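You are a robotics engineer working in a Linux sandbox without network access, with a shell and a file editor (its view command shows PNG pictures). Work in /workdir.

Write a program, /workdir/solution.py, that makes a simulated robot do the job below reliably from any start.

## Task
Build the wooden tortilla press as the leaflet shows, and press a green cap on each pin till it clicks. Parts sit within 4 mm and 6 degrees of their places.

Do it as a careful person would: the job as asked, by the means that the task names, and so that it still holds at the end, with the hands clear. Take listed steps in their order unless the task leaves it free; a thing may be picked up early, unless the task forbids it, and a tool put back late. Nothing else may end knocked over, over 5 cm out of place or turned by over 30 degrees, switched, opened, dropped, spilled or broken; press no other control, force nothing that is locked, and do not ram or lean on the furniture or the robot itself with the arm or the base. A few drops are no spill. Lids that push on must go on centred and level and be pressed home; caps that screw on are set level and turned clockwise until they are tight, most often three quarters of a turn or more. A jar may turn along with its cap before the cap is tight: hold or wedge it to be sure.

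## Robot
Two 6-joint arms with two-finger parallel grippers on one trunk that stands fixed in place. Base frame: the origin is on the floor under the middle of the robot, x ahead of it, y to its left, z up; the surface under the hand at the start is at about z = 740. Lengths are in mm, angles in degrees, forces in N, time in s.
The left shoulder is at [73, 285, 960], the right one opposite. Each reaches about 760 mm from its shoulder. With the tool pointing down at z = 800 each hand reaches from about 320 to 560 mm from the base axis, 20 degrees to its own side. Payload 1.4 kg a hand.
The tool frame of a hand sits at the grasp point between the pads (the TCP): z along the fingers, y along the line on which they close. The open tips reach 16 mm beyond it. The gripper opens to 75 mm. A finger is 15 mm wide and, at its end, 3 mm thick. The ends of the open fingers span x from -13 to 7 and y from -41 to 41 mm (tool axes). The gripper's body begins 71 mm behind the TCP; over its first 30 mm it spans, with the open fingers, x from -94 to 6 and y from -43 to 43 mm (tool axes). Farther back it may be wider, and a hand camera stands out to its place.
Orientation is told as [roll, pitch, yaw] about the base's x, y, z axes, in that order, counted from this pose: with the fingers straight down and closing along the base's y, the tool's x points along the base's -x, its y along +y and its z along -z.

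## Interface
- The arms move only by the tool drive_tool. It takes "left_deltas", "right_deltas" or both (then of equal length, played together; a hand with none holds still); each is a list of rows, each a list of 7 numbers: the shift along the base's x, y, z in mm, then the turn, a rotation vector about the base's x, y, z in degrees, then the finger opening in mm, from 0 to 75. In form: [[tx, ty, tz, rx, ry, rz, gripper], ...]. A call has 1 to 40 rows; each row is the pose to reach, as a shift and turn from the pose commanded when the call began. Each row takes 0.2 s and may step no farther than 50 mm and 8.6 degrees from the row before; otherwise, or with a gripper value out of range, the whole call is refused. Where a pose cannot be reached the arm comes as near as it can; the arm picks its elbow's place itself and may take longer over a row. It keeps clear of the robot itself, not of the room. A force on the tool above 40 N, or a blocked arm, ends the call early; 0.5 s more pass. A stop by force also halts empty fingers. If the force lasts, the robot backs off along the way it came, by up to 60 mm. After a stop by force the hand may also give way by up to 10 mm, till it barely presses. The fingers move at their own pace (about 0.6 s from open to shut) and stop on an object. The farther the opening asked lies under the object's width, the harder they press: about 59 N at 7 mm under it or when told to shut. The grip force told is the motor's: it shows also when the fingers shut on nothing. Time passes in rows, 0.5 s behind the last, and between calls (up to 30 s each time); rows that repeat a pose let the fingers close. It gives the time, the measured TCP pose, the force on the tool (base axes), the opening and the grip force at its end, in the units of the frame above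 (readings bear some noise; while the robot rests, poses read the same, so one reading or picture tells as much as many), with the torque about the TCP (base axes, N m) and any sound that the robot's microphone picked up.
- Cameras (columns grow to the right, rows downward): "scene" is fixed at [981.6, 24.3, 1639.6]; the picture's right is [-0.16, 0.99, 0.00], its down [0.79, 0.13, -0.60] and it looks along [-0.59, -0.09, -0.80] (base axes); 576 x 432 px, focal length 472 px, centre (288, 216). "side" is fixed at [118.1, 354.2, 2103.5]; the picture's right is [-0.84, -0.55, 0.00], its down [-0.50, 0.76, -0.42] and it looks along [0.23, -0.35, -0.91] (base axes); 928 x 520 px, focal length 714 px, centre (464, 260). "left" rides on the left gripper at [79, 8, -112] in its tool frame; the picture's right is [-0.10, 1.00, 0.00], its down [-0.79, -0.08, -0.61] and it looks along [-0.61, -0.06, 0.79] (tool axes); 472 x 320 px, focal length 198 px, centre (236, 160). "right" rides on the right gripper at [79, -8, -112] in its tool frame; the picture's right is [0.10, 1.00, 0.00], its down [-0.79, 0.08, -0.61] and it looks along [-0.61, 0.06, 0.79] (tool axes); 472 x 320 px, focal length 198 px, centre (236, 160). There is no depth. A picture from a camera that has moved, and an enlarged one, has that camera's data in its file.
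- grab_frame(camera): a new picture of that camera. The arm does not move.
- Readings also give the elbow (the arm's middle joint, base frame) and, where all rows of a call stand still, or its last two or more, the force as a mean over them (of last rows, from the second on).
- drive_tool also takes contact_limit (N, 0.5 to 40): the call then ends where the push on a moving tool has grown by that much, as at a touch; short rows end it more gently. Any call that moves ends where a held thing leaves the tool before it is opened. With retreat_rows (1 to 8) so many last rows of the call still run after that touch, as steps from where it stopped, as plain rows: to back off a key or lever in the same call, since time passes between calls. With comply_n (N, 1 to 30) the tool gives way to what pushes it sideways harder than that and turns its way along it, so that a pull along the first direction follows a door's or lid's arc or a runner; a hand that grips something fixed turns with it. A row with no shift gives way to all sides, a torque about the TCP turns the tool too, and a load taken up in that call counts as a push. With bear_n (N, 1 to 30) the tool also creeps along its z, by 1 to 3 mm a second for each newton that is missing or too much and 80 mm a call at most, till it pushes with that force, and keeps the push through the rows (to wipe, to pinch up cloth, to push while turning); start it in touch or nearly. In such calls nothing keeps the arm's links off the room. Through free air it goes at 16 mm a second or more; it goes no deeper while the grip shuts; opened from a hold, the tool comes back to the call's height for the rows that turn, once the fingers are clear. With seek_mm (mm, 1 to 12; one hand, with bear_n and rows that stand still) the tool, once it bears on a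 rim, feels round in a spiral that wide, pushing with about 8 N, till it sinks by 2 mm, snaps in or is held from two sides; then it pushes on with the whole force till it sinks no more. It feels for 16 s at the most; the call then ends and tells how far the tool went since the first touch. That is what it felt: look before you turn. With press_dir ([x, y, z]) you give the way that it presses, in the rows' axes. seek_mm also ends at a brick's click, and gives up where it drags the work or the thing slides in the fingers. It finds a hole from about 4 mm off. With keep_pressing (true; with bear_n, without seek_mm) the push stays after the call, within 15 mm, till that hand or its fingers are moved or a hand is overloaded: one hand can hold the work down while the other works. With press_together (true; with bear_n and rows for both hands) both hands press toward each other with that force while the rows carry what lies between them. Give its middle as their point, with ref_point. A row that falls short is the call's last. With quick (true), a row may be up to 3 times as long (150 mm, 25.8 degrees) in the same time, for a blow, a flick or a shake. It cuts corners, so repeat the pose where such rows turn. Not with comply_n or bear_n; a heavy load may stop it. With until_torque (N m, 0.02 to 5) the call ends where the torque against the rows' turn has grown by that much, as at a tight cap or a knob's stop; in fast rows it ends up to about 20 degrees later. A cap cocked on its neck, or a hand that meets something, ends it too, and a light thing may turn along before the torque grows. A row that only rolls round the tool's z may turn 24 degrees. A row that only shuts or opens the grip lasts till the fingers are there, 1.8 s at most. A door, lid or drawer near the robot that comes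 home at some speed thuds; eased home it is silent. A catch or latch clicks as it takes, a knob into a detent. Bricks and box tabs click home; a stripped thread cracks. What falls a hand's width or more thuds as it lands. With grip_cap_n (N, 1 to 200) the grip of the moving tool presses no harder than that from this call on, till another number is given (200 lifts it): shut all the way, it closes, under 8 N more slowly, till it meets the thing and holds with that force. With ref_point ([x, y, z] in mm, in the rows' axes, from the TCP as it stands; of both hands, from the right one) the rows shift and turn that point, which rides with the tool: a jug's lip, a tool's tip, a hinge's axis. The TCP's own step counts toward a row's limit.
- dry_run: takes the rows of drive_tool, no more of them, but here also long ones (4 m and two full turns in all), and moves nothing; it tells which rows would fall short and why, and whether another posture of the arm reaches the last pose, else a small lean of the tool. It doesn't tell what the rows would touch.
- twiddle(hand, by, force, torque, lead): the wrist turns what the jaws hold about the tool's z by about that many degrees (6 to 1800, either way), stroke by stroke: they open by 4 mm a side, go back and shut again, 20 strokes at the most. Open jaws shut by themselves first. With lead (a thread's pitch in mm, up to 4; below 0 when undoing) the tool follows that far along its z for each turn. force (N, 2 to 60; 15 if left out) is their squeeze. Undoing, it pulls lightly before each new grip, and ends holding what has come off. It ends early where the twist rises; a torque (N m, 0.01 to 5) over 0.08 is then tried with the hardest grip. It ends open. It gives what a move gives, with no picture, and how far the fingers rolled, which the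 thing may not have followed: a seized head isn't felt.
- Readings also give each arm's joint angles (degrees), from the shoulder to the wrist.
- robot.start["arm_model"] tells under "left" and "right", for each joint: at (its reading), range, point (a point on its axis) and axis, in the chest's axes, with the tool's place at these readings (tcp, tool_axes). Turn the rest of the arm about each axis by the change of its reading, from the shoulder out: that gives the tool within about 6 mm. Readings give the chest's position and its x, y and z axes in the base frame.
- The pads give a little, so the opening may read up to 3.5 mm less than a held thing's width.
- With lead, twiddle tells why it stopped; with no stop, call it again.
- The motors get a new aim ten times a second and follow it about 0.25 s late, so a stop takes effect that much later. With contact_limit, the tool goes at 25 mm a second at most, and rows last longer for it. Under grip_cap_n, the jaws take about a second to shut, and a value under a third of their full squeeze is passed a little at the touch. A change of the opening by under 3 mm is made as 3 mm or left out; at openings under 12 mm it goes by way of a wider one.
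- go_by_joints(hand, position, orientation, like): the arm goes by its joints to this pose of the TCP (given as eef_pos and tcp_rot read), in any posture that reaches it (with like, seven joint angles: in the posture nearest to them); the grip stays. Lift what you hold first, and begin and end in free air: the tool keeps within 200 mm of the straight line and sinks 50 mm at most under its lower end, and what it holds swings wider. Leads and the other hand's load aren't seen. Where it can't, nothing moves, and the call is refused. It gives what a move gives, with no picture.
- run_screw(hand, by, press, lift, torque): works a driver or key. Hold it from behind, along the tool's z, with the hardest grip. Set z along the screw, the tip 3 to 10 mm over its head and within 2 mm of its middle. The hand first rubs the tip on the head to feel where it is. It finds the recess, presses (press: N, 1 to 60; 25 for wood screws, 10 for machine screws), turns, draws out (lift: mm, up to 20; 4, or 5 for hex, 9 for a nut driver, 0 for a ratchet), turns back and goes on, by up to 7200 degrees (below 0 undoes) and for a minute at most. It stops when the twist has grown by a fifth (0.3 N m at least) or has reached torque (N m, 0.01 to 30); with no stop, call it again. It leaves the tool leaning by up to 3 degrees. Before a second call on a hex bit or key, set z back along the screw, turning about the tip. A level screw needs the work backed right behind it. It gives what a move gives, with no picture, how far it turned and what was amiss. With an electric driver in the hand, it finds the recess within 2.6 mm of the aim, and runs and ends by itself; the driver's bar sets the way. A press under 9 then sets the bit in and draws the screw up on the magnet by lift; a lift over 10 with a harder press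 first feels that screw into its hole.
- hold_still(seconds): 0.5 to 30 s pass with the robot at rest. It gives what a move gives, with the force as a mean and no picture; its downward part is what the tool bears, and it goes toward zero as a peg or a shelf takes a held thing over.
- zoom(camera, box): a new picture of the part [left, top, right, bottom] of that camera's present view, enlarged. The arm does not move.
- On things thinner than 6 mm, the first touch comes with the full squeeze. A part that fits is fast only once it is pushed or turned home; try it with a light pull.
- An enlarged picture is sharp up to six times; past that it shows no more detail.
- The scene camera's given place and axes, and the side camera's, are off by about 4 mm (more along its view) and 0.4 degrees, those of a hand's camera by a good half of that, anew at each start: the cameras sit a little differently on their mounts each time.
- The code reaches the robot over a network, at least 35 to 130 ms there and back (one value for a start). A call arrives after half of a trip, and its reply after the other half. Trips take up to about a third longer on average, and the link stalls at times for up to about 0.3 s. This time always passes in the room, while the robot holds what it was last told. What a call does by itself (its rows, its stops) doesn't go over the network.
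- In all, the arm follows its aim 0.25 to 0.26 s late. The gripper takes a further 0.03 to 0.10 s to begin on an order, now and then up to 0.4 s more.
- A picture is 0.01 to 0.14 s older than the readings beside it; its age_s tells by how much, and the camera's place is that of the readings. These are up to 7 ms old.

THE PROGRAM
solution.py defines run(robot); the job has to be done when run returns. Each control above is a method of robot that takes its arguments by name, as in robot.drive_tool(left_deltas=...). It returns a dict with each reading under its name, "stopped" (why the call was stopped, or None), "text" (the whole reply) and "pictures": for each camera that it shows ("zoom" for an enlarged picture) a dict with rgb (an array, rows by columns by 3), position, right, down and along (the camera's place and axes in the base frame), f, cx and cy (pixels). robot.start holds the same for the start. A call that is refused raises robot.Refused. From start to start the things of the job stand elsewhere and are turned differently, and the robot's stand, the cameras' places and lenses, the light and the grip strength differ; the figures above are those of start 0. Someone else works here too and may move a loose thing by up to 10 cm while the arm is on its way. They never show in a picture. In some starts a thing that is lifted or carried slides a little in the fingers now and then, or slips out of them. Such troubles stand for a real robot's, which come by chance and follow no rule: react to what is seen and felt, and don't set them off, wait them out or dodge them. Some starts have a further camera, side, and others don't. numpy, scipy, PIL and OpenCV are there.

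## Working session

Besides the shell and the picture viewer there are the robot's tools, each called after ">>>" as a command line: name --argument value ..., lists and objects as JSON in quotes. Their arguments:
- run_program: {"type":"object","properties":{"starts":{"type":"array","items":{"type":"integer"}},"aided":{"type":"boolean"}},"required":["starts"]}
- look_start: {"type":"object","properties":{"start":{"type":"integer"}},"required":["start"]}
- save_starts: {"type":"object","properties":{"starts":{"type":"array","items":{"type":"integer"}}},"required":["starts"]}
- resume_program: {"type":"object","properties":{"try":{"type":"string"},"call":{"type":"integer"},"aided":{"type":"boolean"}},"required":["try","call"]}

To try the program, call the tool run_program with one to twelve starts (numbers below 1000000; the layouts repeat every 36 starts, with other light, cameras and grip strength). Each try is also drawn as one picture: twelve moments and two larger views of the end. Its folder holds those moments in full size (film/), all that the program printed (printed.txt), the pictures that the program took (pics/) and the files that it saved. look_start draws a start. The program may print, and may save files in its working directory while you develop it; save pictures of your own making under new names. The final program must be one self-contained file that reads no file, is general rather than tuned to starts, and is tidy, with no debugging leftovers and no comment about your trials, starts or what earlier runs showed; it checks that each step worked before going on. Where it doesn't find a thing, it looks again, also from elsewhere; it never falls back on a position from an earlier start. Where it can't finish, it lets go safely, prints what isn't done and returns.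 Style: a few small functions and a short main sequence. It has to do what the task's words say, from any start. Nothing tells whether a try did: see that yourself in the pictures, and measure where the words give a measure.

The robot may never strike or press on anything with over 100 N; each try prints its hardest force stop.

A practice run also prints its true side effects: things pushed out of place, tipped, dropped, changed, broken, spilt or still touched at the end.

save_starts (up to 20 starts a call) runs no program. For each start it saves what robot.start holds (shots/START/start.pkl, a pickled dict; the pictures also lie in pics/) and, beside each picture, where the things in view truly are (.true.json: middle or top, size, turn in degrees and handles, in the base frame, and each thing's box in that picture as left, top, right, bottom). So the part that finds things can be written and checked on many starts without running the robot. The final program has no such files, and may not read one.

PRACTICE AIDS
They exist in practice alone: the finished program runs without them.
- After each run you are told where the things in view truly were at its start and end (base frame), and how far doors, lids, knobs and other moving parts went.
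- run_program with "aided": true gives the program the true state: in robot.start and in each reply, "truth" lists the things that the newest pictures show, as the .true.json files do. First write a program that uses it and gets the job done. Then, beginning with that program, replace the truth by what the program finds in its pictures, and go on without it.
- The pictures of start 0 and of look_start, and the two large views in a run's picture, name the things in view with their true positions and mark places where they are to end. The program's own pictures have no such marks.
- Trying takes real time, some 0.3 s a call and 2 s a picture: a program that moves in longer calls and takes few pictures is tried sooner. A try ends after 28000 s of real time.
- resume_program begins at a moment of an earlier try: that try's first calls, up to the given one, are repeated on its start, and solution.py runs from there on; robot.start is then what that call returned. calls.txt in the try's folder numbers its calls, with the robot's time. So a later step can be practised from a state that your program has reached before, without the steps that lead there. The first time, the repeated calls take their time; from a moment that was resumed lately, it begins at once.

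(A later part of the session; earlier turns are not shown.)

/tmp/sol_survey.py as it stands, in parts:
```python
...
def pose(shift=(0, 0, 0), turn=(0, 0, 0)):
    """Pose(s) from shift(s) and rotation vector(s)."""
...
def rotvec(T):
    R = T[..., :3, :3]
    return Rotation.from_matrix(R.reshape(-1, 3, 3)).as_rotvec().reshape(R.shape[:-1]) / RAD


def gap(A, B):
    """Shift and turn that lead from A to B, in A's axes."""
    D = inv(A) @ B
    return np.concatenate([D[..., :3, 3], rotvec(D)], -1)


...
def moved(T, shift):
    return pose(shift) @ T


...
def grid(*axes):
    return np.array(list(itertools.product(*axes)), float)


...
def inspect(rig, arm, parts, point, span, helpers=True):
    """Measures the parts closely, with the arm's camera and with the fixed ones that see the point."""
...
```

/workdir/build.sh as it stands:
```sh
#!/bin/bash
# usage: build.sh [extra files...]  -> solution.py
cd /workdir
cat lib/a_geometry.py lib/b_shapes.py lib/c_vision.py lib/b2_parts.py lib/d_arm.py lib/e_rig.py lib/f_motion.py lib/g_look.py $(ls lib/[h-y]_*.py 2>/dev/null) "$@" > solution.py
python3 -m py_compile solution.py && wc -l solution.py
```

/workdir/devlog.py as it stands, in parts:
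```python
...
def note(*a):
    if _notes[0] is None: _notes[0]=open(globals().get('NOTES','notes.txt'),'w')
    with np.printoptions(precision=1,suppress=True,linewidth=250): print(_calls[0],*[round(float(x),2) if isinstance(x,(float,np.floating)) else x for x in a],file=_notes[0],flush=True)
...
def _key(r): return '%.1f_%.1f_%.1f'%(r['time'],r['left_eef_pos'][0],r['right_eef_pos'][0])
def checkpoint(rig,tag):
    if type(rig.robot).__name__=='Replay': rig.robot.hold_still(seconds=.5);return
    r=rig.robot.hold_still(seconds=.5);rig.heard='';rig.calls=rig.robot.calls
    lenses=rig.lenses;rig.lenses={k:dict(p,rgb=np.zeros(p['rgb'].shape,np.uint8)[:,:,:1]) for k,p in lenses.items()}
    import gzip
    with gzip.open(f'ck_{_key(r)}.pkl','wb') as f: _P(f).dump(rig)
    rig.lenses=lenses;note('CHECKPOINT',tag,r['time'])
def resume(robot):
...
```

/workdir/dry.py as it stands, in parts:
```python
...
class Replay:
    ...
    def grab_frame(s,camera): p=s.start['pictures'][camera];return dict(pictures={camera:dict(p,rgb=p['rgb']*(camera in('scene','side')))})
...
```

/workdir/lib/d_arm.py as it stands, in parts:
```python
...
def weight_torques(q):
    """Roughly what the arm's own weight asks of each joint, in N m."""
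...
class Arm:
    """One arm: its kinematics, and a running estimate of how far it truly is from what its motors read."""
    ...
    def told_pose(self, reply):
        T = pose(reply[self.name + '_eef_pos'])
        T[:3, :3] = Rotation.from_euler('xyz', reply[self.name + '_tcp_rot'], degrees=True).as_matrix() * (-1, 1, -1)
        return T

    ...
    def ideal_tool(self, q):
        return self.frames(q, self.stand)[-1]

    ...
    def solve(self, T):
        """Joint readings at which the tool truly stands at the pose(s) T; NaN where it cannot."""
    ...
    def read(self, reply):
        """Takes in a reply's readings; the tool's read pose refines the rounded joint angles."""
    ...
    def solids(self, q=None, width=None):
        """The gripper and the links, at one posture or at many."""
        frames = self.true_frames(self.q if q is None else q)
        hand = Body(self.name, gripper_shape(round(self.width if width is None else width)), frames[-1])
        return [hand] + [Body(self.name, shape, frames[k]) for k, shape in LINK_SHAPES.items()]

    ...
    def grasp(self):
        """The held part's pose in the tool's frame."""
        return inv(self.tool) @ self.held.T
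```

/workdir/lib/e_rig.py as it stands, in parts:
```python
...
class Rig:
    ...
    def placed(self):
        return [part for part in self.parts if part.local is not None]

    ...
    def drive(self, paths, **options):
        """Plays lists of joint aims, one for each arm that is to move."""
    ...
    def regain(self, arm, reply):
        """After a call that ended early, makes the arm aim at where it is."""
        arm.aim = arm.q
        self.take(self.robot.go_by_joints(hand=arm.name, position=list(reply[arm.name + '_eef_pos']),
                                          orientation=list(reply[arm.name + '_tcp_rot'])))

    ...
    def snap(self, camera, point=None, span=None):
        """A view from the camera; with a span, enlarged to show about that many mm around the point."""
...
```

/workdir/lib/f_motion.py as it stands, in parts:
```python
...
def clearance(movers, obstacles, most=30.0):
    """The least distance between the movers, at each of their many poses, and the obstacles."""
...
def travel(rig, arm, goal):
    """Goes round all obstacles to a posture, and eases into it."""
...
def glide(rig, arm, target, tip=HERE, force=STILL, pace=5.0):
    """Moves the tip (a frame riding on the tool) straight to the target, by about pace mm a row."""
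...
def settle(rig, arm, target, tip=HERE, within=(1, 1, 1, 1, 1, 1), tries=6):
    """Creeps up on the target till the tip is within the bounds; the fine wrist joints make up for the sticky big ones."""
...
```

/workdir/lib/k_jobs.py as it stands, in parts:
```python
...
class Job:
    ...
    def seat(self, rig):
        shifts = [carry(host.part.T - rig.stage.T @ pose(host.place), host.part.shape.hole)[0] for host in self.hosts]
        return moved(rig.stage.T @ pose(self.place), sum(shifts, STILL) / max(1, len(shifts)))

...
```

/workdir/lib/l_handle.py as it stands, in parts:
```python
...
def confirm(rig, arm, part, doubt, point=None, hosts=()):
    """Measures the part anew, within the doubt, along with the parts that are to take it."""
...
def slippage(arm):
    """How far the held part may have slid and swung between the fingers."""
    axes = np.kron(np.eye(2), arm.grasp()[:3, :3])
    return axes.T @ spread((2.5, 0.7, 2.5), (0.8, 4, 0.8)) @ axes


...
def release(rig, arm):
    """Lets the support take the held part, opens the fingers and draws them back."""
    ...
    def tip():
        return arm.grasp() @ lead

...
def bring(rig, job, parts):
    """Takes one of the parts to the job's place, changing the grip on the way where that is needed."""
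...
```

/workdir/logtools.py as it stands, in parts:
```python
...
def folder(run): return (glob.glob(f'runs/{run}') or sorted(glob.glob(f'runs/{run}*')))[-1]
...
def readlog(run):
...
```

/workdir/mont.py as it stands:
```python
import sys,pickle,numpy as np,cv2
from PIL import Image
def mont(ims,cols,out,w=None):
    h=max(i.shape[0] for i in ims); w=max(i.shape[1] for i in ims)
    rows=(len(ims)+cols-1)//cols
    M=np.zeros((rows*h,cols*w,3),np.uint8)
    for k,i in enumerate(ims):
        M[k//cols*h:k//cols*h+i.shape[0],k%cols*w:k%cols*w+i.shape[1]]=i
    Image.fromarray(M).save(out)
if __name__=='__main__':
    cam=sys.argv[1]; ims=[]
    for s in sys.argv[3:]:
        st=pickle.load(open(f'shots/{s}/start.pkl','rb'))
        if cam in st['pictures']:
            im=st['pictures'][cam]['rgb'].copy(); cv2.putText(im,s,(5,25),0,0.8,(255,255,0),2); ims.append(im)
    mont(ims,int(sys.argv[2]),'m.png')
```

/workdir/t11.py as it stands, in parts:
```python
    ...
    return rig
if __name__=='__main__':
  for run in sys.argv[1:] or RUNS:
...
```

>>> run_program --starts '[36,40,42]' --aided true

```text
start 36: the program ran to its end; ended at 117 s after 64 calls; force stops 0; side effects: none; picture: runs/017_start36/film.png
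truly, at the start (base frame, mm): short post middle [323.0, -274.0, 789.0], turned -169.0 degrees; short post middle [625.0, -337.0, 789.0], turned -86.0 degrees; tall post middle [381.0, -235.0, 802.0], turned -84.0 degrees; tall post middle [625.0, -265.0, 802.0], turned 90.0 degrees; press lid middle [545.0, 231.0, 775.0], turned 5.0 degrees; press lever middle [387.0, -24.0, 764.0], turned -90.0 degrees; hinge pin middle [485.0, -305.0, 762.0], turned -90.0 degrees; hinge pin middle [485.0, -375.0, 762.0], turned -90.0 degrees; pin cap middle [386.0, -305.0, 762.0], turned -90.0 degrees; pin cap middle [386.0, -375.0, 762.0], turned -90.0 degrees; tortilla press work board middle [477.0, -95.0, 753.0], turned -90.0 degrees; press bed middle [542.0, -95.0, 766.0], turned -90.0 degrees; folded teal t-shirt middle [463.0, -668.0, 771.0], turned -89.0 degrees; folded white t-shirt middle [461.0, -665.0, 750.0], turned -91.0 degrees
truly, at the end (base frame, mm): short post middle [339.0, -263.0, 768.0], turned 4.0 degrees; short post middle [625.0, -337.0, 789.0], turned -86.0 degrees; tall post middle [448.0, -253.0, 759.0], turned -113.0 degrees; tall post middle [625.0, -265.0, 802.0], turned 90.0 degrees; press lid middle [545.0, 231.0, 775.0], turned 5.0 degrees; press lever middle [387.0, -24.0, 764.0], turned -90.0 degrees; hinge pin middle [485.0, -305.0, 762.0], turned -90.0 degrees; hinge pin middle [485.0, -375.0, 762.0], turned -90.0 degrees; pin cap middle [386.0, -305.0, 762.0], turned -90.0 degrees; pin cap middle [386.0, -375.0, 762.0], turned -90.0 degrees; tortilla press work board middle [477.0, -95.0, 753.0], turned -90.0 degrees; press bed middle [542.0, -95.0, 766.0], turned -90.0 degrees

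start 40: the program ran to its end; ended at 498 s after 400 calls; force stops 0; side effects: none; picture: runs/017_start40/film.png
truly, at the start (base frame, mm): short post middle [453.0, -222.0, 789.0], turned -161.0 degrees; short post middle [266.0, 117.0, 789.0], turned 48.0 degrees; tall post middle [606.0, 5.0, 790.0], turned 2.0 degrees; tall post middle [413.0, -237.0, 802.0], turned -94.0 degrees; press lid middle [477.0, 440.0, 775.0], turned -90.0 degrees; press lever middle [337.0, 226.0, 764.0], turned -90.0 degrees; hinge pin middle [435.0, -55.0, 762.0], turned -90.0 degrees; hinge pin middle [435.0, -125.0, 762.0], turned -90.0 degrees; pin cap middle [336.0, -55.0, 762.0], turned -90.0 degrees; pin cap middle [336.0, -125.0, 762.0], turned -90.0 degrees; folded teal t-shirt middle [413.0, -418.0, 771.0], turned -89.0 degrees; folded white t-shirt middle [411.0, -415.0, 750.0], turned -91.0 degrees; tortilla press work board middle [427.0, 155.0, 753.0], turned -90.0 degrees; press bed middle [492.0, 155.0, 766.0], turned -90.0 degrees; yellow t-shirt middle [660.0, -401.0, 768.0], its own corners (two of the hem, then the upper outer ends) [[597.0, -383.0, 742.0], [625.0, -470.0, 742.0], [656.0, -497.0, 741.0], [616.0, -319.0, 741.0]], the middle of its top edge [760.0, -422.0, 742.0], 20% lying open
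truly, at the end (base frame, mm): short post middle [470.0, 267.0, 793.0], turned -90.0 degrees; short post middle [514.0, 266.0, 793.0], turned 90.0 degrees; tall post middle [470.0, 43.0, 806.0], turned 90.0 degrees; tall post middle [515.0, 42.0, 806.0], turned -90.0 degrees; press lid middle [492.0, 177.0, 803.0], turned -90.0 degrees; press lever middle [494.0, 165.0, 838.0], turned -90.0 degrees; hinge pin middle [490.0, 42.0, 838.0], turned -91.0 degrees; hinge pin middle [491.0, 266.0, 812.0], turned -90.0 degrees; pin cap middle [336.0, -55.0, 762.0], turned -90.0 degrees; pin cap middle [336.0, -125.0, 762.0], turned -90.0 degrees; tortilla press work board middle [427.0, 155.0, 753.0], turned -90.0 degrees; press bed middle [492.0, 155.0, 766.0], turned -90.0 degrees; folded teal t-shirt middle [413.0, -418.0, 771.0], turned -89.0 degrees; folded white t-shirt middle [411.0, -415.0, 750.0], turned -91.0 degrees; leaflet middle [773.0, 264.0, 873.0], turned -97.0 degrees

start 42: the program ran to its end; ended at 108 s after 66 calls; force stops 0; side effects: none; picture: runs/017_start42/film.png
truly, at the start (base frame, mm): short post middle [365.0, -460.0, 777.0], turned 177.0 degrees; short post middle [461.0, -460.0, 777.0], turned -148.0 degrees; tall post middle [225.0, -320.0, 802.0], turned -143.0 degrees; tall post middle [329.0, -363.0, 802.0], turned 18.0 degrees; press lid middle [476.0, 237.0, 775.0], turned 14.0 degrees; press lever middle [297.0, -55.0, 764.0], turned 103.0 degrees; hinge pin middle [385.0, -255.0, 762.0], turned -90.0 degrees; hinge pin middle [385.0, -325.0, 762.0], turned -90.0 degrees; pin cap middle [287.0, -255.0, 762.0], turned -90.0 degrees; pin cap middle [287.0, -325.0, 762.0], turned -90.0 degrees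; tortilla press work board middle [377.0, -45.0, 753.0], turned -90.0 degrees; press bed middle [442.0, -45.0, 766.0], turned -90.0 degrees; folded teal t-shirt middle [363.0, -618.0, 771.0], turned -89.0 degrees; folded white t-shirt middle [361.0, -615.0, 750.0], turned -91.0 degrees
truly, at the end (base frame, mm): short post middle [365.0, -460.0, 777.0], turned 177.0 degrees; short post middle [461.0, -460.0, 777.0], turned -148.0 degrees; tall post middle [54.0, -195.0, 53.0], turned 43.0 degrees; tall post middle [266.0, -384.0, 768.0], turned 8.0 degrees; press lid middle [476.0, 237.0, 775.0], turned 14.0 degrees; press lever middle [297.0, -55.0, 764.0], turned 103.0 degrees; hinge pin middle [385.0, -255.0, 762.0], turned -90.0 degrees; hinge pin middle [385.0, -325.0, 762.0], turned -90.0 degrees; pin cap middle [287.0, -255.0, 762.0], turned -90.0 degrees; pin cap middle [287.0, -325.0, 762.0], turned -90.0 degrees; folded teal t-shirt middle [363.0, -618.0, 771.0], turned -89.0 degrees; folded white t-shirt middle [361.0, -615.0, 750.0], turned -91.0 degrees; tortilla press work board middle [377.0, -45.0, 753.0], turned -90.0 degrees; press bed middle [442.0, -45.0, 766.0], turned -90.0 degrees; yellow t-shirt middle [610.0, -601.0, 768.0], its own corners (two of the hem, then the upper outer ends) [[547.0, -583.0, 742.0], [576.0, -670.0, 742.0], [606.0, -697.0, 741.0], [566.0, -519.0, 741.0]], the middle of its top edge [710.0, -622.0, 742.0], 20% lying open; leaflet middle [722.0, -145.0, 873.0], turned -75.0 degrees
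```

```bash
cd /workdir; for s in 36 42; do grep -v '^[0-9]* \(leaflet\|lid\|lever\|pin\|cap\|tall post\|short post\) \[' runs/017_start$s/notes.txt | cut -c1-400; done; grep -v '^[0-9]* \(leaflet\|lid\|lever\|pin\|cap\|tall post\|short post\) \[' runs/017_start40/notes.txt | grep -v '^[0-9]* plan' | cut -c1-110 | sed 's/  */ /g' | awk '/JOB/{n++} n==1||n>=5' | cut -d']' -f1 | head -150
```

```text
59 regain [-0.1 -0.  -0.   0.   0.  -0. ] [': [[1.0, 0.0, 0.0], [0.0, 1.0, 0.0], [0.0, 0.0, 1.0]]time: 112.7\nleft_eef_pos: [292.2, 409.3, 1039.6]\nleft_tcp_rot: [0.2, -19.8, 24.9]\nleft_force: [1.4, 0.4, 0.9]\nleft_moment: [0.0, -0.06, -0.01]\nleft_width: 74.9\nleft_finger_force: 0.0\nleft_joint angles: [-25.1, -10.5, 0.0, 100.3, 70.4, 90.2, -0.1]\nleft_elbow: [34.1, 288.0, 1220.1]\nright_eef_pos
60 CHECKPOINT found 113.7
60 JOB tall post (21.8, -112, 54.1)
60 plan tall post 3.33 [(0, 1, 35), (1, 1, 35)] 2
60 plan tall post 3.28 [(0, 1, 35), (1, 1, 35)] 2
64   confirm tall post 0.28 286 [ 2.9 -3.  -4.1  1.2  6.   0.4] [0.3 0.2 0.3 0.2 0.5 1.4]
64 SETBACK the tall post is not where it should be
60 regain [-0.  -0.1  0.   0.  -0.   0.1] [': [[1.0, 0.0, 0.0], [0.0, 1.0, 0.0], [0.0, 0.0, 1.0]]time: 104.3\nleft_eef_pos: [291.7, 409.3, 1038.4]\nleft_tcp_rot: [0.0, -19.8, 25.0]\nleft_force: [1.9, 0.7, 0.6]\nleft_moment: [-0.02, -0.06, 0.03]\nleft_width: 75.0\nleft_finger_force: 0.0\nleft_joint angles: [-25.2, -10.7, 0.0, 100.7, 70.2, 89.9, -0.2]\nleft_elbow: [34.0, 288.1, 1219.0]\nright_eef_po
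61 CHECKPOINT found 105.4
61 JOB tall post (21.8, -112, 54.1)
61 plan tall post 3.23 [(0, 1, 34), (1, 1, 34)] 2
61 plan tall post 3.42 [(0, 1, 46), (2, 1, 46)] 2
66   confirm tall post 0.2 502 [-1.8 -3.4  8.2 -2.1 -4.1 -2.9] [0.3 0.1 0.5 0.1 0.5 0.7]
66 SETBACK the tall post is not where it should be
53 JOB tall post (21.8, -112, 54.1)
57 confirm tall post 0.87 377 [-0.2 0.1 0.1 0.3 0.5 -0.5
59 arrive [-1.4 -0.1 0.8 0.2 0.3 -0.2
60 width 31.3
64 confirm tall post 0.83 292 [ 2.3 1.1 0.7 0.1 0.2 -0.2
68 confirm tall post 0.87 262 [ 0.8 -0. 0.5 0.1 -0.9 0.4
72 confirm tall post 0.86 249 [-0. 0. -0.1 -0. -0. 0. 
78 lined up False [ 0.8 0. 27.4 0.1 -0.2 0. 
79 step [ 0. -0.5 22. 0. -0.1 0. 
80 step [ 0.3 0.1 17.6 -0. -0.1 0.1
84 confirm tall post 0.87 210 [-0.1 -0. -0.5 -0.1 1.1 -0.1
88 lined up True [-0.7 0.1 20. -0.5 0.7 -0.2
89 step [-1. 0. 8.9 -0.3 0.4 -0.1
90 step [-0.7 -0.7 -0.8 -0.1 0.1 0. 
96 confirm tall post 0.87 312 [0.2 0.2 1.3 0. 0.3 0.1
96 miss tall post [-0.4 -0.4 0.4 -0. 0.3 0.1
97 CHECKPOINT tall post 140.4
222 JOB lid (0, 0, 28)
227 confirm lid 0.87 867 [ 0.1 0. 0. 0.1 -0.2 -0.1
228 arrive [-1.2 0.9 -0.9 0.1 -0.4 0.2
229 width 27.9
234 confirm lid 0.88 708 [ 0.3 1.1 -0.6 -0.3 0.2 0.6
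237 confirm lid 0.88 159 [-0. -0. 1.4 0.2 -0.1 -0.2
240 confirm lid 0.89 147 [-0. 0. 0.1 0. -0. -0. 
241 lined up True [-0.5 -0.5 31.7 0.1 0.1 0.1
242 step [ 0.8 -1.1 29.3 -0. -0.3 -0. 
245 confirm lid 0.88 147 [-0.1 0. -0.2 0.8 -0.1 -0.2
248 lined up True [-0.2 -0.4 31.5 -0.2 0.2 0.2
249 step [ 0.2 -1.5 25.8 -0.2 0.2 0.1
250 step [ 0. -0.9 19.3 -0. -0.1 0.1
251 step [ 1. -1.7 13.4 -0.1 -0.2 0. 
252 step [-1.3 -0.2 4.5 -0. 0.1 0. 
253 step [-0.1 -1.1 -0.1 -0.1 -0. 0.1
260 confirm lid 0.89 801 [ 0. -0. -0.4 0. -0. 0.1
260 miss lid [-0.5 -0.7 -0.4 -0. 0. 0.2
261 CHECKPOINT lid 337.6
261 JOB pin (-0.8, 112, 61.3)
266 confirm pin 0.89 323 [ 0. -0. 1.2 -0.3 -1.1 0.2
268 arrive [-0.2 -1. 0.5 -0.1 -0. -0. 
269 width 19.1
273 confirm pin 0.88 210 [ 1.5 0.4 0.9 0.6 -0. 0.5
278 confirm pin 0.88 230 [ 0.3 -0.3 -0.1 -1.2 -0.1 0.2
283 confirm pin 0.87 222 [ 0.1 -0. 0. -0.4 -0. 0. 
285 lined up True [-74.8 -0. -0.3 0.3 -0.2 0.5
286 step [-67.3 -1.4 -0.9 0.1 0. -0.1
287 step [-60.9 -0.4 -1.6 0.4 0.2 -0.1
288 step [-54.8 -0.1 -1.5 0.5 0.2 -0.1
289 step [-49.3 -0.6 -1.3 0.5 0.1 -0.2
290 step [-41.3 -0.5 0.1 0.3 -0. 0.3
291 step [-34.6 -0.6 -1.4 0.4 0.1 0. 
292 step [-28.2 -0.6 -1.4 0.4 0.1 0. 
293 step [-20.6 -1.4 -1.3 0.3 -0. 0. 
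294 step [-14.6 -0.5 -1.6 0.3 0.1 -0.1
295 step [-7.8 -0.2 -1.3 0.2 0.1 -0. 
296 step [-1.7 -0.7 -1.4 0.4 0.2 0. 
297 step [-0.4 -0.2 0. 0.4 0.1 -0.1
304 confirm pin 0.88 209 [ 0.4 -0.2 -0.7 2.4 -0.4 -0. 
304 miss pin [-0.5 -0.6 -1. 0. -0.2 -0.4
305 CHECKPOINT pin 392.0
305 JOB lever (0, 11.5, 86)
309 confirm lever 0.88 330 [-0.1 0.2 0. -0.1 -1.3 0. 
316 arrive [ 0.5 -0.6 -0.9 0.8 0.3 -0.4
317 width 27.7
320 confirm lever 0.88 220 [ 0. 0.3 0.3 0.1 -0.6 -0.1
325 confirm lever 0.86 550 [ 0.4 -1.2 0.2 0.2 2.2 -0.1
330 confirm lever 0.85 508 [-0. -0. -0.2 -0.1 0.2 0. 
334 lined up True [ -0.1 -0.5 -33.2 0. 0.2 0.1
335 step [ -1.6 -0.7 -29.7 0.2 -0.1 -0. 
340 confirm lever 0.86 567 [ 0.1 -0.4 0.2 0.5 0.8 0.1
345 lined up True [ 0.9 -0. -33. -0.2 0. 0.2
346 step [ 0.3 0.5 -27.4 -0.1 -0. -0.1
347 step [ -0.1 0.2 -20.5 -0.1 -0.1 -0.1
348 step [ 0.4 0.1 -14. -0. -0.1 -0. 
349 step [ 1.4 0.6 -5.1 -0.1 0.1 -0. 
350 step [ 0.5 0.5 -0.3 -0. -0.1 -0.1
356 confirm lever 0.87 329 [-0.5 0.7 1. -0.1 0.7 -0.2
356 miss lever [ 0.2 0.8 -0.1 0.2 0.5 0.2
357 CHECKPOINT lever 447.9
357 JOB pin (-0.8, -112, 86.3)
362 confirm pin 0.88 339 [ 0. 0. 0.6 -0.5 -0.9 0.1
363 arrive [ 0.9 -0.3 -0.6 -0.1 0.2 0.4
364 width 19.1
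368 confirm pin 0.88 215 [0.8 0.4 0.3 0.3 0.2 0.9
373 confirm pin 0.88 245 [ 0.1 -0.3 0. -0.8 -0.1 0.1
378 confirm pin 0.87 246 [ 0.1 -0. -0. -0.4 0.1 0. 
381 lined up True [-75.3 -0.3 -0.6 0.3 -0. 0.2
382 step [-69.8 -0.3 -2.1 0.6 0.1 -0.1
383 step [-63.5 -0.1 -0.8 0.5 0. -0. 
384 step [-55.3 -0.8 -0.9 0.2 -0.1 0. 
385 step [-48.4 -0.3 -1. 0.3 -0.1 -0. 
386 step [-41.8 -0. -1.2 0.2 0. -0.1
387 step [-34.7 -0.3 -1.3 0.2 -0.1 -0. 
388 step [-27.8 -0. -1.1 0.5 -0. -0.1
389 step [-20.9 -0.5 -1.4 0.2 0.2 -0.1
390 step [-14.7 0.3 -1.3 0.1 0.2 -0.1
391 step [-7.5 0.2 -0.9 0.2 0.2 0.2
392 step [-0.7 -0.7 -0.5 0.2 0. 0.1
399 confirm pin 0.84 177 [ -0. 1.3 -0.6 -10.1 -0.6 -1.1
399 miss pin [-1.3 0. -1. -0. -0.6 -1.2
400 CHECKPOINT pin 497.7
```

View /workdir/runs/017_start36/film.png

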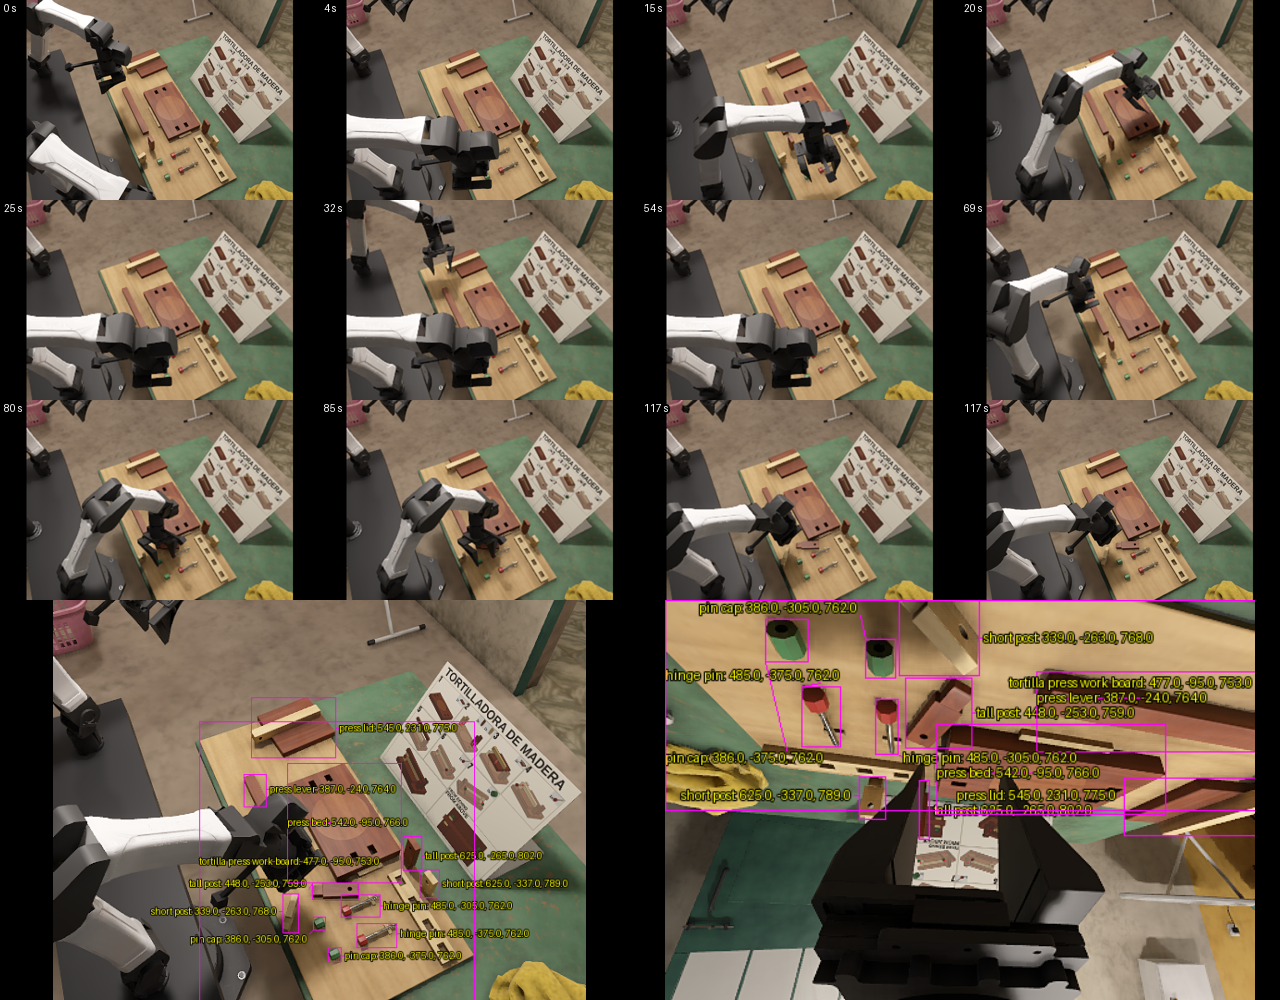

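```bash
cd /workdir; cat > ck.py <<'EOF'
exec(open('load.py').read())
import gzip
_G=globals()
class _U(pickle.Unpickler):
    def persistent_load(s,n): return _G.get(n)
def loadck(run,i=-1):
    fs=sorted(glob.glob(folder(run)+'/ck_*.pkl'),key=lambda f:float(f.split('ck_')[1].split('_')[0]));return _U(gzip.open(fs[i])).load()
def commanded(rig,arm,k):
    D=np.array(k[arm.name+'_deltas']);C=arm.ideal_tool(arm.aim);return pose(C[:3,3]+D[:,:3])@pose(turn=D[:,3:6])@pose(turn=rotvec(C))
EOF
cat > t14.py <<'EOF'
exec(open('ck.py').read())
for run in('017_start36','017_start42'):
    rig=loadck(run,0);s,L=readlog(run);a=rig.right
    n,k,r=L[rig.calls];print(n,len(k['right_deltas']),r['right_joint angles'],r['right_force'],r['time'])
    T=commanded(rig,a,k);b=Arm('right',s);Q=b.solve(T)
    for q,t in zip(Q,T):
        ms=a.solids(q[None],45)
        print(t[:3,3].round(),q.round(),[(p.name[:3],[round(float(clearance([m],[p])[0])) for m in ms]) for p in rig.placed() if clearance(ms,[p])[0]<30])
    print(np.delete(r['right_joint angles'],2)-Q[-1])
EOF
python3 t14.py; ls runs/017_start36/film
```

```text
drive_tool 11 [14.4, -6.3, 0.0, 135.0, 21.6, 96.3, 5.6] [4.0, 1.5, -0.4] 116.7
[ 366. -249.  829.] [ 26.  13. 133.  15. 115. -23.] [('tal', [-1, 30, 30, 30, 30]), ('sho', [19, 30, 30, 30, 30])]
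[ 363. -249.  836.] [ 24.  10. 133.  16. 112. -18.] [('tal', [0, 30, 30, 30, 30]), ('sho', [22, 30, 30, 30, 30])]
[ 361. -248.  843.] [ 22.   7. 134.  17. 110. -14.] [('tal', [3, 30, 30, 30, 30]), ('sho', [23, 30, 30, 30, 30])]
[ 358. -247.  850.] [ 21.   4. 134.  18. 107. -10.] [('tal', [5, 30, 30, 30, 30]), ('sho', [23, 30, 30, 30, 30])]
[ 356. -245.  858.] [ 19.   1. 135.  19. 104.  -6.] [('tal', [5, 30, 30, 30, 30]), ('sho', [22, 30, 30, 30, 30])]
[ 353. -244.  866.] [ 17.  -1. 135.  20. 101.  -2.] [('tal', [7, 30, 30, 30, 30]), ('sho', [23, 30, 30, 30, 30])]
[ 351. -242.  875.] [ 16.  -4. 135.  21.  98.   2.] [('tal', [11, 30, 30, 30, 30])]
[ 349. -241.  880.] [ 15.  -6. 136.  22.  97.   4.] [('tal', [16, 30, 30, 30, 30])]
[ 348. -240.  883.] [ 14.  -7. 136.  22.  96.   5.] [('tal', [18, 30, 30, 30, 30])]
[ 348. -240.  884.] [ 14.  -7. 136.  22.  96.   6.] [('tal', [19, 30, 30, 30, 30])]
[ 349. -239.  886.] [ 14.  -7. 136.  22.  96.   6.] [('tal', [18, 30, 30, 30, 30])]
[ 0.27  0.82 -0.57 -0.78  0.68 -0.52]
drive_tool 10 [-5.5, 1.1, 0.0, 125.4, 47.5, 109.9, 67.9] [-2.0, -0.2, 0.4] 108.2
[ 299. -214.  855.] [ 23.  19. 114.  65. 110.  89.] []
[ 290. -217.  870.] [ 23.  15. 114.  67. 110.  88.] []
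[ 306. -245.  880.] [ 16.  10. 117.  62. 110.  83.] []
[ 312. -276.  891.] [  9.   4. 120.  59. 109.  78.] []
[ 314. -308.  902.] [  2.  -2. 123.  55. 109.  72.] []
[ 311. -341.  913.] [ -6.  -8. 126.  52. 109.  67.] []
[ 318. -342.  900.] [ -6.  -4. 126.  49. 109.  67.] []
[ 324. -342.  885.] [ -5.   0. 125.  48. 109.  67.] [('tal', [17, 30, 30, 30, 30])]
[ 326. -343.  882.] [ -5.   1. 125.  47. 109.  67.] [('tal', [15, 30, 30, 30, 30])]
[ 327. -343.  880.] [ -5.   2. 125.  47. 109.  67.] [('tal', [14, 30, 30, 30, 30])]
[-0.05 -0.56  0.03  0.89  0.4   0.43]
00_0s.png
01_4s.png
02_15s.png
03_20s.png
04_25s.png
05_32s.png
06_54s.png
07_69s.png
08_80s.png
09_85s.png
10_117s.png
11_117s.png
```

```bash
cd /workdir; cat > xf.py <<'EOF'
def tr(rig,tag):
    r=rig.robot.grab_frame(camera='scene');note(tag,[(t['name'][-3:],t['centre'],t.get('tilt')) for t in r.get('truth',[]) if 'pin' in t['name']])
def extra(r): return [l for l in r['text'].split('\n') if not l.startswith(('left_','right_','chest','time')) and 'joints allow' not in l]
def run(robot):
    rig=resume(robot);job=rig.jobs[9];pin=job.hosts[0].part
    move=bring(rig,job,[p for p in rig.parts if p.name=='cap']);arm,part=move.arm,move.part;turn=pose(turn=rotvec(inv(job.seat(rig))@move.target))
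    way,lead=-X,pose(job.lead);G=job.seat(rig)@turn@lead
    goal=lambda left:moved(G,-left*way);tip=lambda:arm.grasp()@lead
    travel(rig,arm,arm.solve(goal(26)@inv(tip())));confirm(rig,arm,part,slippage(arm),goal(14)[:3,3],[pin]);G=job.seat(rig)@turn@lead
    glide(rig,arm,goal(17),tip(),pace=3);confirm(rig,arm,part,slippage(arm)/9,goal(14)[:3,3],[pin]);G=job.seat(rig)@turn@lead
    settle(rig,arm,goal(17),tip(),(.6,.6,.6,1,1,1));note(arm.name,arm.q,arm.tool,gap(G,part.T@lead));checkpoint(rig,'cap lined up')
    for left in(12,8,4,0,-3):
        r=glide(rig,arm,goal(left),tip(),pace=2);note(left,(part.T@lead-G)[:3,3],r[arm.name+'_force'],extra(r));tr(rig,'  ')
    inspect(rig,arm,[part],goal(14)[:3,3],70);checkpoint(rig,'cap on')
    release(rig,arm);tr(rig,'released');rig.snap(rig.fixed[0],G[:3,3],120);rig.snap(arm.camera,G[:3,3],120);checkpoint(rig,'cap hangs')
EOF
./build.sh xf.py devlog.py; tail -2 runs/017_start40/calls.txt
```

```text
1446 solution.py
399 496.5 s zoom
400 497.7 s hold_still
```

>>> resume_program --try "017_start40" --call 400 --aided true

```text
start 40: the program crashed; ended at 498 s after 0 calls; force stops 0; side effects: none; picture: runs/018_start40/film.png
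truly, at the start (base frame, mm): short post middle [453.0, -222.0, 789.0], turned -161.0 degrees; short post middle [266.0, 117.0, 789.0], turned 48.0 degrees; tall post middle [606.0, 5.0, 790.0], turned 2.0 degrees; tall post middle [413.0, -237.0, 802.0], turned -94.0 degrees; press lid middle [477.0, 440.0, 775.0], turned -90.0 degrees; press lever middle [337.0, 226.0, 764.0], turned -90.0 degrees; hinge pin middle [435.0, -55.0, 762.0], turned -90.0 degrees; hinge pin middle [435.0, -125.0, 762.0], turned -90.0 degrees; pin cap middle [336.0, -55.0, 762.0], turned -90.0 degrees; pin cap middle [336.0, -125.0, 762.0], turned -90.0 degrees; folded teal t-shirt middle [413.0, -418.0, 771.0], turned -89.0 degrees; folded white t-shirt middle [411.0, -415.0, 750.0], turned -91.0 degrees; tortilla press work board middle [427.0, 155.0, 753.0], turned -90.0 degrees; press bed middle [492.0, 155.0, 766.0], turned -90.0 degrees; yellow t-shirt middle [660.0, -401.0, 768.0], its own corners (two of the hem, then the upper outer ends) [[597.0, -383.0, 742.0], [625.0, -470.0, 742.0], [656.0, -497.0, 741.0], [616.0, -319.0, 741.0]], the middle of its top edge [760.0, -422.0, 742.0], 20% lying open
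truly, at the end (base frame, mm): short post middle [470.0, 267.0, 793.0], turned -90.0 degrees; short post middle [514.0, 266.0, 793.0], turned 90.0 degrees; tall post middle [470.0, 43.0, 806.0], turned 90.0 degrees; tall post middle [515.0, 42.0, 806.0], turned -90.0 degrees; press lid middle [492.0, 177.0, 803.0], turned -90.0 degrees; press lever middle [494.0, 165.0, 838.0], turned -90.0 degrees; hinge pin middle [490.0, 42.0, 838.0], turned -91.0 degrees; hinge pin middle [491.0, 266.0, 812.0], turned -90.0 degrees; pin cap middle [336.0, -55.0, 762.0], turned -90.0 degrees; pin cap middle [336.0, -125.0, 762.0], turned -90.0 degrees; tortilla press work board middle [427.0, 155.0, 753.0], turned -90.0 degrees; press bed middle [492.0, 155.0, 766.0], turned -90.0 degrees; folded teal t-shirt middle [413.0, -418.0, 771.0], turned -89.0 degrees; folded white t-shirt middle [411.0, -415.0, 750.0], turned -91.0 degrees; leaflet middle [773.0, 264.0, 873.0], turned -97.0 degrees
Traceback (most recent call last):
  File "solution.py", line 1446, in run
    def run(robot): _run(robot if type(robot).__name__=='Replay' else _Logged(robot))
                    ~~~~^^^^^^^^^^^^^^^^^^^^^^^^^^^^^^^^^^^^^^^^^^^^^^^^^^^^^^^^^^^^^
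  File "solution.py", line 1387, in run
    rig=resume(robot);job=rig.jobs[9];pin=job.hosts[0].part
  File "solution.py", line 1439, in resume
    rig=_U(gzip.open(glob.glob(f'/workdir/runs/*/ck_{_key(robot.start)}.pkl')[0])).load();rig.robot=robot;robot.calls=_calls[0]=rig.calls
                     ~~~~~~~~~~~~~~~~~~~~~~~~~~~~~~~~~~~~~~~~~~~~~~~~~~~~~~~~^^^
IndexError: list index out of range
```

```bash
cd /workdir; ls runs/017_start40/*.pkl; python3 - <<'EOF'
import pickle
f=open('runs/018_start40/log.pkl','rb');s=pickle.load(f);print(s['time'],s['left_eef_pos'],s['right_eef_pos'])
EOF
```

```text
runs/017_start40/ck_140.4_292.3_478.0.pkl
runs/017_start40/ck_187.2_493.8_293.8.pkl
runs/017_start40/ck_250.1_292.2_469.5.pkl
runs/017_start40/ck_294.5_428.7_292.9.pkl
runs/017_start40/ck_337.6_486.1_291.8.pkl
runs/017_start40/ck_392.0_414.6_291.1.pkl
runs/017_start40/ck_447.9_490.8_290.2.pkl
runs/017_start40/ck_497.7_413.9_289.8.pkl
runs/017_start40/ck_94.2_293.2_305.8.pkl
runs/017_start40/log.pkl
497.7 [413.8, 35.9, 882.2] [290.0, -409.2, 1039.3]
```

```bash
cd /workdir; python3 - <<'EOF'
s=open('devlog.py').read()
s=s.replace("glob.glob(f'/workdir/runs/*/ck_{_key(robot.start)}.pkl')[0]","min(sorted(glob.glob('/workdir/runs/*/ck_*.pkl'))[::-1],key=lambda f:np.abs(np.array(f.split('ck_')[1][:-4].split('_'),float)-np.array(_key(robot.start).split('_'),float))@(5,1,1))")
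open('devlog.py','w').write(s)
EOF
./build.sh xf.py devlog.py
```

```text
1446 solution.py
```

>>> resume_program --try "017_start40" --call 400 --aided true

```text
start 40: the program ran to its end; ended at 543 s after 45 calls; force stops 0; side effects: none; picture: runs/019_start40/film.png
truly, at the start (base frame, mm): short post middle [453.0, -222.0, 789.0], turned -161.0 degrees; short post middle [266.0, 117.0, 789.0], turned 48.0 degrees; tall post middle [606.0, 5.0, 790.0], turned 2.0 degrees; tall post middle [413.0, -237.0, 802.0], turned -94.0 degrees; press lid middle [477.0, 440.0, 775.0], turned -90.0 degrees; press lever middle [337.0, 226.0, 764.0], turned -90.0 degrees; hinge pin middle [435.0, -55.0, 762.0], turned -90.0 degrees; hinge pin middle [435.0, -125.0, 762.0], turned -90.0 degrees; pin cap middle [336.0, -55.0, 762.0], turned -90.0 degrees; pin cap middle [336.0, -125.0, 762.0], turned -90.0 degrees; folded teal t-shirt middle [413.0, -418.0, 771.0], turned -89.0 degrees; folded white t-shirt middle [411.0, -415.0, 750.0], turned -91.0 degrees; tortilla press work board middle [427.0, 155.0, 753.0], turned -90.0 degrees; press bed middle [492.0, 155.0, 766.0], turned -90.0 degrees; yellow t-shirt middle [660.0, -401.0, 768.0], its own corners (two of the hem, then the upper outer ends) [[597.0, -383.0, 742.0], [625.0, -470.0, 742.0], [656.0, -497.0, 741.0], [616.0, -319.0, 741.0]], the middle of its top edge [760.0, -422.0, 742.0], 20% lying open
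truly, at the end (base frame, mm): short post middle [470.0, 267.0, 793.0], turned -90.0 degrees; short post middle [514.0, 266.0, 793.0], turned 90.0 degrees; tall post middle [469.0, 42.0, 806.0], turned 90.0 degrees; tall post middle [514.0, 42.0, 806.0], turned -90.0 degrees; press lid middle [492.0, 177.0, 803.0], turned -90.0 degrees; press lever middle [491.0, 166.0, 838.0], turned -91.0 degrees; hinge pin middle [479.0, 42.0, 838.0], turned -91.0 degrees; hinge pin middle [491.0, 266.0, 812.0], turned -90.0 degrees; pin cap middle [336.0, -55.0, 762.0], turned -90.0 degrees; pin cap middle [534.0, 42.0, 790.0], turned -114.0 degrees; press bed middle [492.0, 155.0, 766.0], turned -90.0 degrees; tortilla press work board middle [427.0, 155.0, 753.0], turned -90.0 degrees; leaflet middle [773.0, 264.0, 873.0], turned -97.0 degrees; yellow t-shirt middle [660.0, -401.0, 768.0], its own corners (two of the hem, then the upper outer ends) [[597.0, -383.0, 742.0], [625.0, -470.0, 742.0], [656.0, -497.0, 741.0], [616.0, -319.0, 741.0]], the middle of its top edge [760.0, -422.0, 742.0], 20% lying open; folded teal t-shirt middle [413.0, -418.0, 771.0], turned -89.0 degrees; folded white t-shirt middle [411.0, -415.0, 750.0], turned -91.0 degrees
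```

```bash
cd /workdir; cut -c1-260 runs/019_start40/notes.txt; ls runs/019_start40/pics | tail -12
```

```text
400 plan cap 4.03 [(0, 1, 11), (3, 1, 11)] 6
400 plan cap 3.81 [(0, 1, 11), (3, 1, 11)] 9
405   confirm cap 0.86 258 [ 0.   0.5 -0.8  0.4 -0.2 -0.4] [0.1 0.2 0.2 0.6 0.4 0.3]
407   arrive [ 1.4 -0.9  0.3  0.4  0.5 -0.3]
408   width 19.5
411   confirm cap 0.88 171 [-0.4  0.3 -0.7  0.6  1.2  0.6] [0.3 0.1 0.3 0.6 0.5 0.4]
411 plan cap 3.36 [(0, 1, 224), (5, 1, 224)] 2
416   confirm cap 0.81 218 [-0.4  0.1  0.3  0.3 -0.4 -0.3] [0.1 0.1 0.1 0.6 0.4 0.4]
421   confirm cap 0.79 164 [ 0.  -0.1 -0.1  0.1  0.7 -0.1] [0.2 0.1 0.1 0.5 0.5 0.4]
422 right [21.7 56.8 75.6 -2.5 48.7 50. ] [[ -1.    0.    0.3 553.2]
 [  0.2   0.5   0.8  31. ]
 [ -0.1   0.9  -0.5 843.8]
 [  0.    0.    0.    1. ]] [17.3  0.   0.5  0.   0.3  0.1]
423 CHECKPOINT cap lined up 523.4
424 12 [10.6 -2.3 -8.1] [7.8, 2.7, -3.2] []
425    [('pin', [487.0, 42.0, 838.0], 90), ('pin', [491.0, 266.0, 812.0], 90), ('cap', [336.0, -55.0, 762.0], 90), ('cap', [541.0, 38.0, 830.0], 90)]
426 8 [  6.3  -4.2 -10.5] [7.6, 2.1, -2.9] []
427    [('pin', [485.0, 42.0, 838.0], 88), ('pin', [491.0, 266.0, 812.0], 90), ('cap', [336.0, -55.0, 762.0], 90), ('cap', [536.0, 36.0, 827.0], 90)]
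428 4 [  1.3  -4.  -11.4] [7.5, 2.5, -3.4] []
429    [('pin', [484.0, 43.0, 838.0], 88), ('pin', [491.0, 266.0, 812.0], 90), ('cap', [336.0, -55.0, 762.0], 90), ('cap', [531.0, 37.0, 826.0], 90)]
430 0 [ -0.8  -4.2 -11.1] [8.0, 1.8, -3.3] []
431    [('pin', [483.0, 42.0, 838.0], 88), ('pin', [491.0, 266.0, 812.0], 90), ('cap', [336.0, -55.0, 762.0], 90), ('cap', [529.0, 36.0, 827.0], 90)]
432 -3 [ -1.4  -4.2 -10.6] [8.7, 2.7, -5.0] []
433    [('pin', [482.0, 42.0, 838.0], 88), ('pin', [491.0, 266.0, 812.0], 90), ('cap', [336.0, -55.0, 762.0], 90), ('cap', [529.0, 36.0, 827.0], 89)]
438 CHECKPOINT cap on 536.0
442 released [('pin', [479.0, 42.0, 838.0], 88), ('pin', [491.0, 266.0, 812.0], 90), ('cap', [336.0, -55.0, 762.0], 90), ('cap', [534.0, 42.0, 790.0], 90)]
445 CHECKPOINT cap hangs 543.1
476_zoom.json
476_zoom.png
477_zoom.json
477_zoom.png
478_zoom.json
478_zoom.png
483_scene.json
483_scene.png
484_zoom.json
484_zoom.png
485_zoom.json
485_zoom.png
```

```bash
cd /workdir; cat > t15.py <<'EOF'
exec(open('load.py').read())
import matplotlib;matplotlib.use('Agg');import matplotlib.pyplot as plt
def lags(run):
    s,L=readlog(run);out=[]
    for h in('left','right'):
        b=Arm(h,s);C=b.ideal_tool(b.q);qp=b.q;ap=b.q
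        for i,(n,k,r) in enumerate(L):
            if isinstance(r,str): continue
            if n=='go_by_joints' and k['hand']==h: C=b.told_pose({h+'_eef_pos':k['position'],h+'_tcp_rot':k['orientation']});ap=b.solve(C)
            if n=='drive_tool' and h+'_deltas' in k:
                D=np.array(k[h+'_deltas']);T=pose(C[:3,3]+D[:,:3])@pose(turn=D[:,3:6])@pose(turn=rotvec(C));C=T[-1];A=np.vstack([ap,b.solve(T)]);q=np.delete(r[h+'_joint angles'],2)
                last=A[-1]-A[max(0,len(A)-5)];out.append((h=='right',i,*(A[-1]-q),*(q-qp),*last,*weight_torques(q),*q,D[-1,6]));qp=q;ap=A[-1]
    return np.array(out)
if __name__=='__main__':
    fig,ax=plt.subplots(len(sys.argv)-1,6,figsize=(18,3*(len(sys.argv)-1)),squeeze=False)
    for row,run in zip(ax,sys.argv[1:]):
        M=lags(run);M=M[M[:,-1]>0]
        for j in range(6):
            for side,mk in((0,'x'),(1,'o')):
                for sg,c in((1,'r'),(-1,'b')):
                    m=(M[:,0]==side)&(sg*M[:,8+j]>.5)&(sg*M[:,14+j]>.3);row[j].plot(M[m,20+j] if j in(1,2,3,4) else M[m,26+j],M[m,2+j],mk,c=c,ms=4)
            row[j].grid();row[j].set_title(f'{run} j{j+1}')
    plt.tight_layout();plt.savefig('m.png',dpi=70)
EOF
python3 t15.py 017_start40 017_start36 017_start42
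```

```text
Traceback (most recent call last):
  File "/workdir/t15.py", line 2, in <module>
    import matplotlib;matplotlib.use('Agg');import matplotlib.pyplot as plt
    ^^^^^^^^^^^^^^^^^
ModuleNotFoundError: No module named 'matplotlib'
```

View /workdir/m.png

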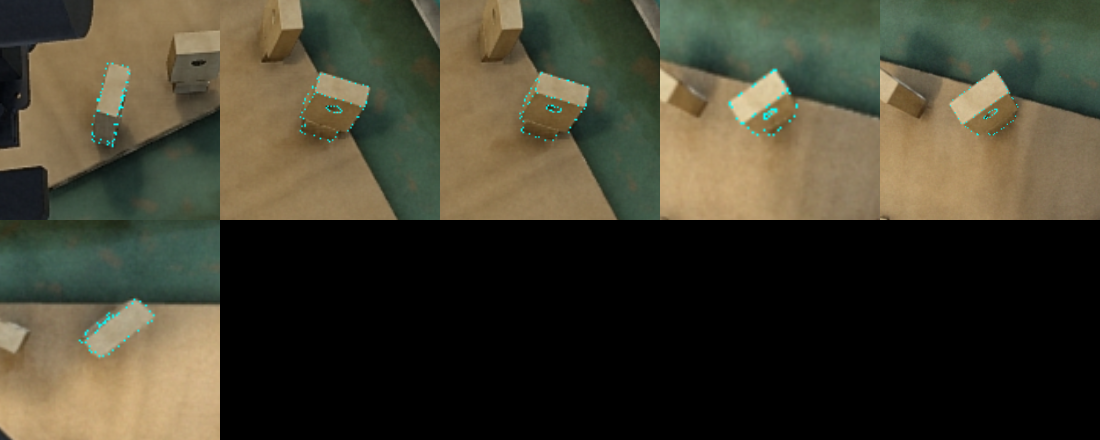

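```bash
cd /workdir; python3 - <<'EOF'
s=open('t15.py').read()
s=s.replace("import matplotlib;matplotlib.use('Agg');import matplotlib.pyplot as plt\n","")
s=s[:s.index("if __name__")]+'''def scatter(sets,title,yr=2.5):
    im=np.full((300,240,3),255,np.uint8);xs=np.concatenate([s[0] for s in sets]+[[0]]);lo,hi=xs.min()-.1,xs.max()+.1
    for y in np.arange(-2,2.1,.5): cv2.line(im,(0,int(150-y/yr*150)),(240,int(150-y/yr*150)),(0,0,0) if y==0 else (200,200,200))
    for x,y,c,fill in sets:
        for a,b in zip(x,y): cv2.circle(im,(int((a-lo)/(hi-lo)*236)+2,int(150-b/yr*150)),3,c,-1 if fill else 1)
    cv2.putText(im,f'{title} {lo:.1f}..{hi:.1f}',(2,12),0,.45,(0,0,0));return im
if __name__=='__main__':
    ims=[]
    for run in sys.argv[1:]:
        M=lags(run);M=M[M[:,-1]>0]
        for j in range(6):
            sets=[]
            for side in(0,1):
                for sg,c in((1,(255,0,0)),(-1,(0,0,255))):
                    m=(M[:,0]==side)&(sg*M[:,8+j]>.5)&(sg*M[:,14+j]>.3);sets.append((M[m,20+j] if j in(1,2,3,4) else M[m,26+j],M[m,2+j],c,side))
            ims.append(scatter(sets,f'{run[-2:]} j{j+1}'))
    mont(ims,6,'m.png')
'''
open('t15.py','w').write(s)
EOF
python3 t15.py 017_start40 017_start36
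```

```text
(no output)
```

View /workdir/m.png

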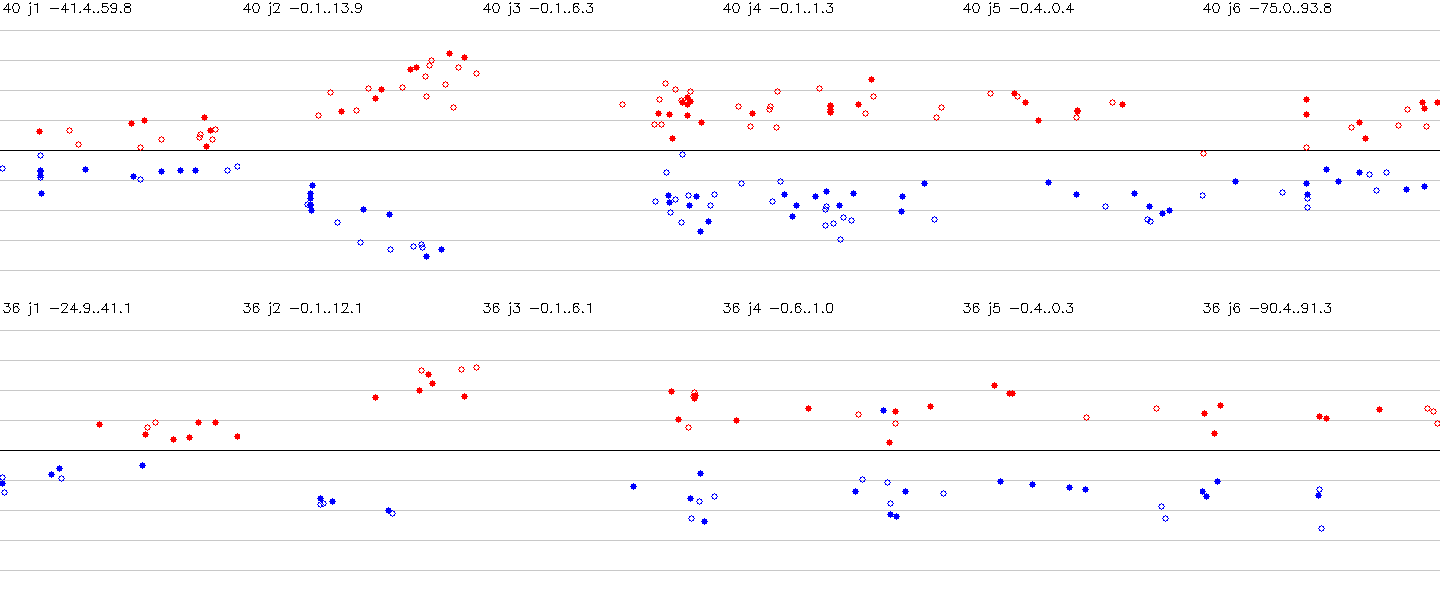

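```bash
cd /workdir; cat > xg.py <<'EOF'
def run(robot):
    rig=resume(robot);a=rig.left
    travel(rig,a,np.array([10,40,75,20,70,20.]));q0=a.q.copy()
    for sg in(1,-1):
        for i in range(30):
            d=sg*(.12 if i>3 else .35)*np.array([.5,1,1,1,1,1]);rig.drive({a:[a.aim+d]})
            with np.printoptions(precision=2): note(' '.join('%5.2f'%x for x in a.q-q0),' | ',' '.join('%5.2f'%x for x in a.aim-a.q))
EOF
./build.sh xg.py devlog.py
```

```text
1438 solution.py
```

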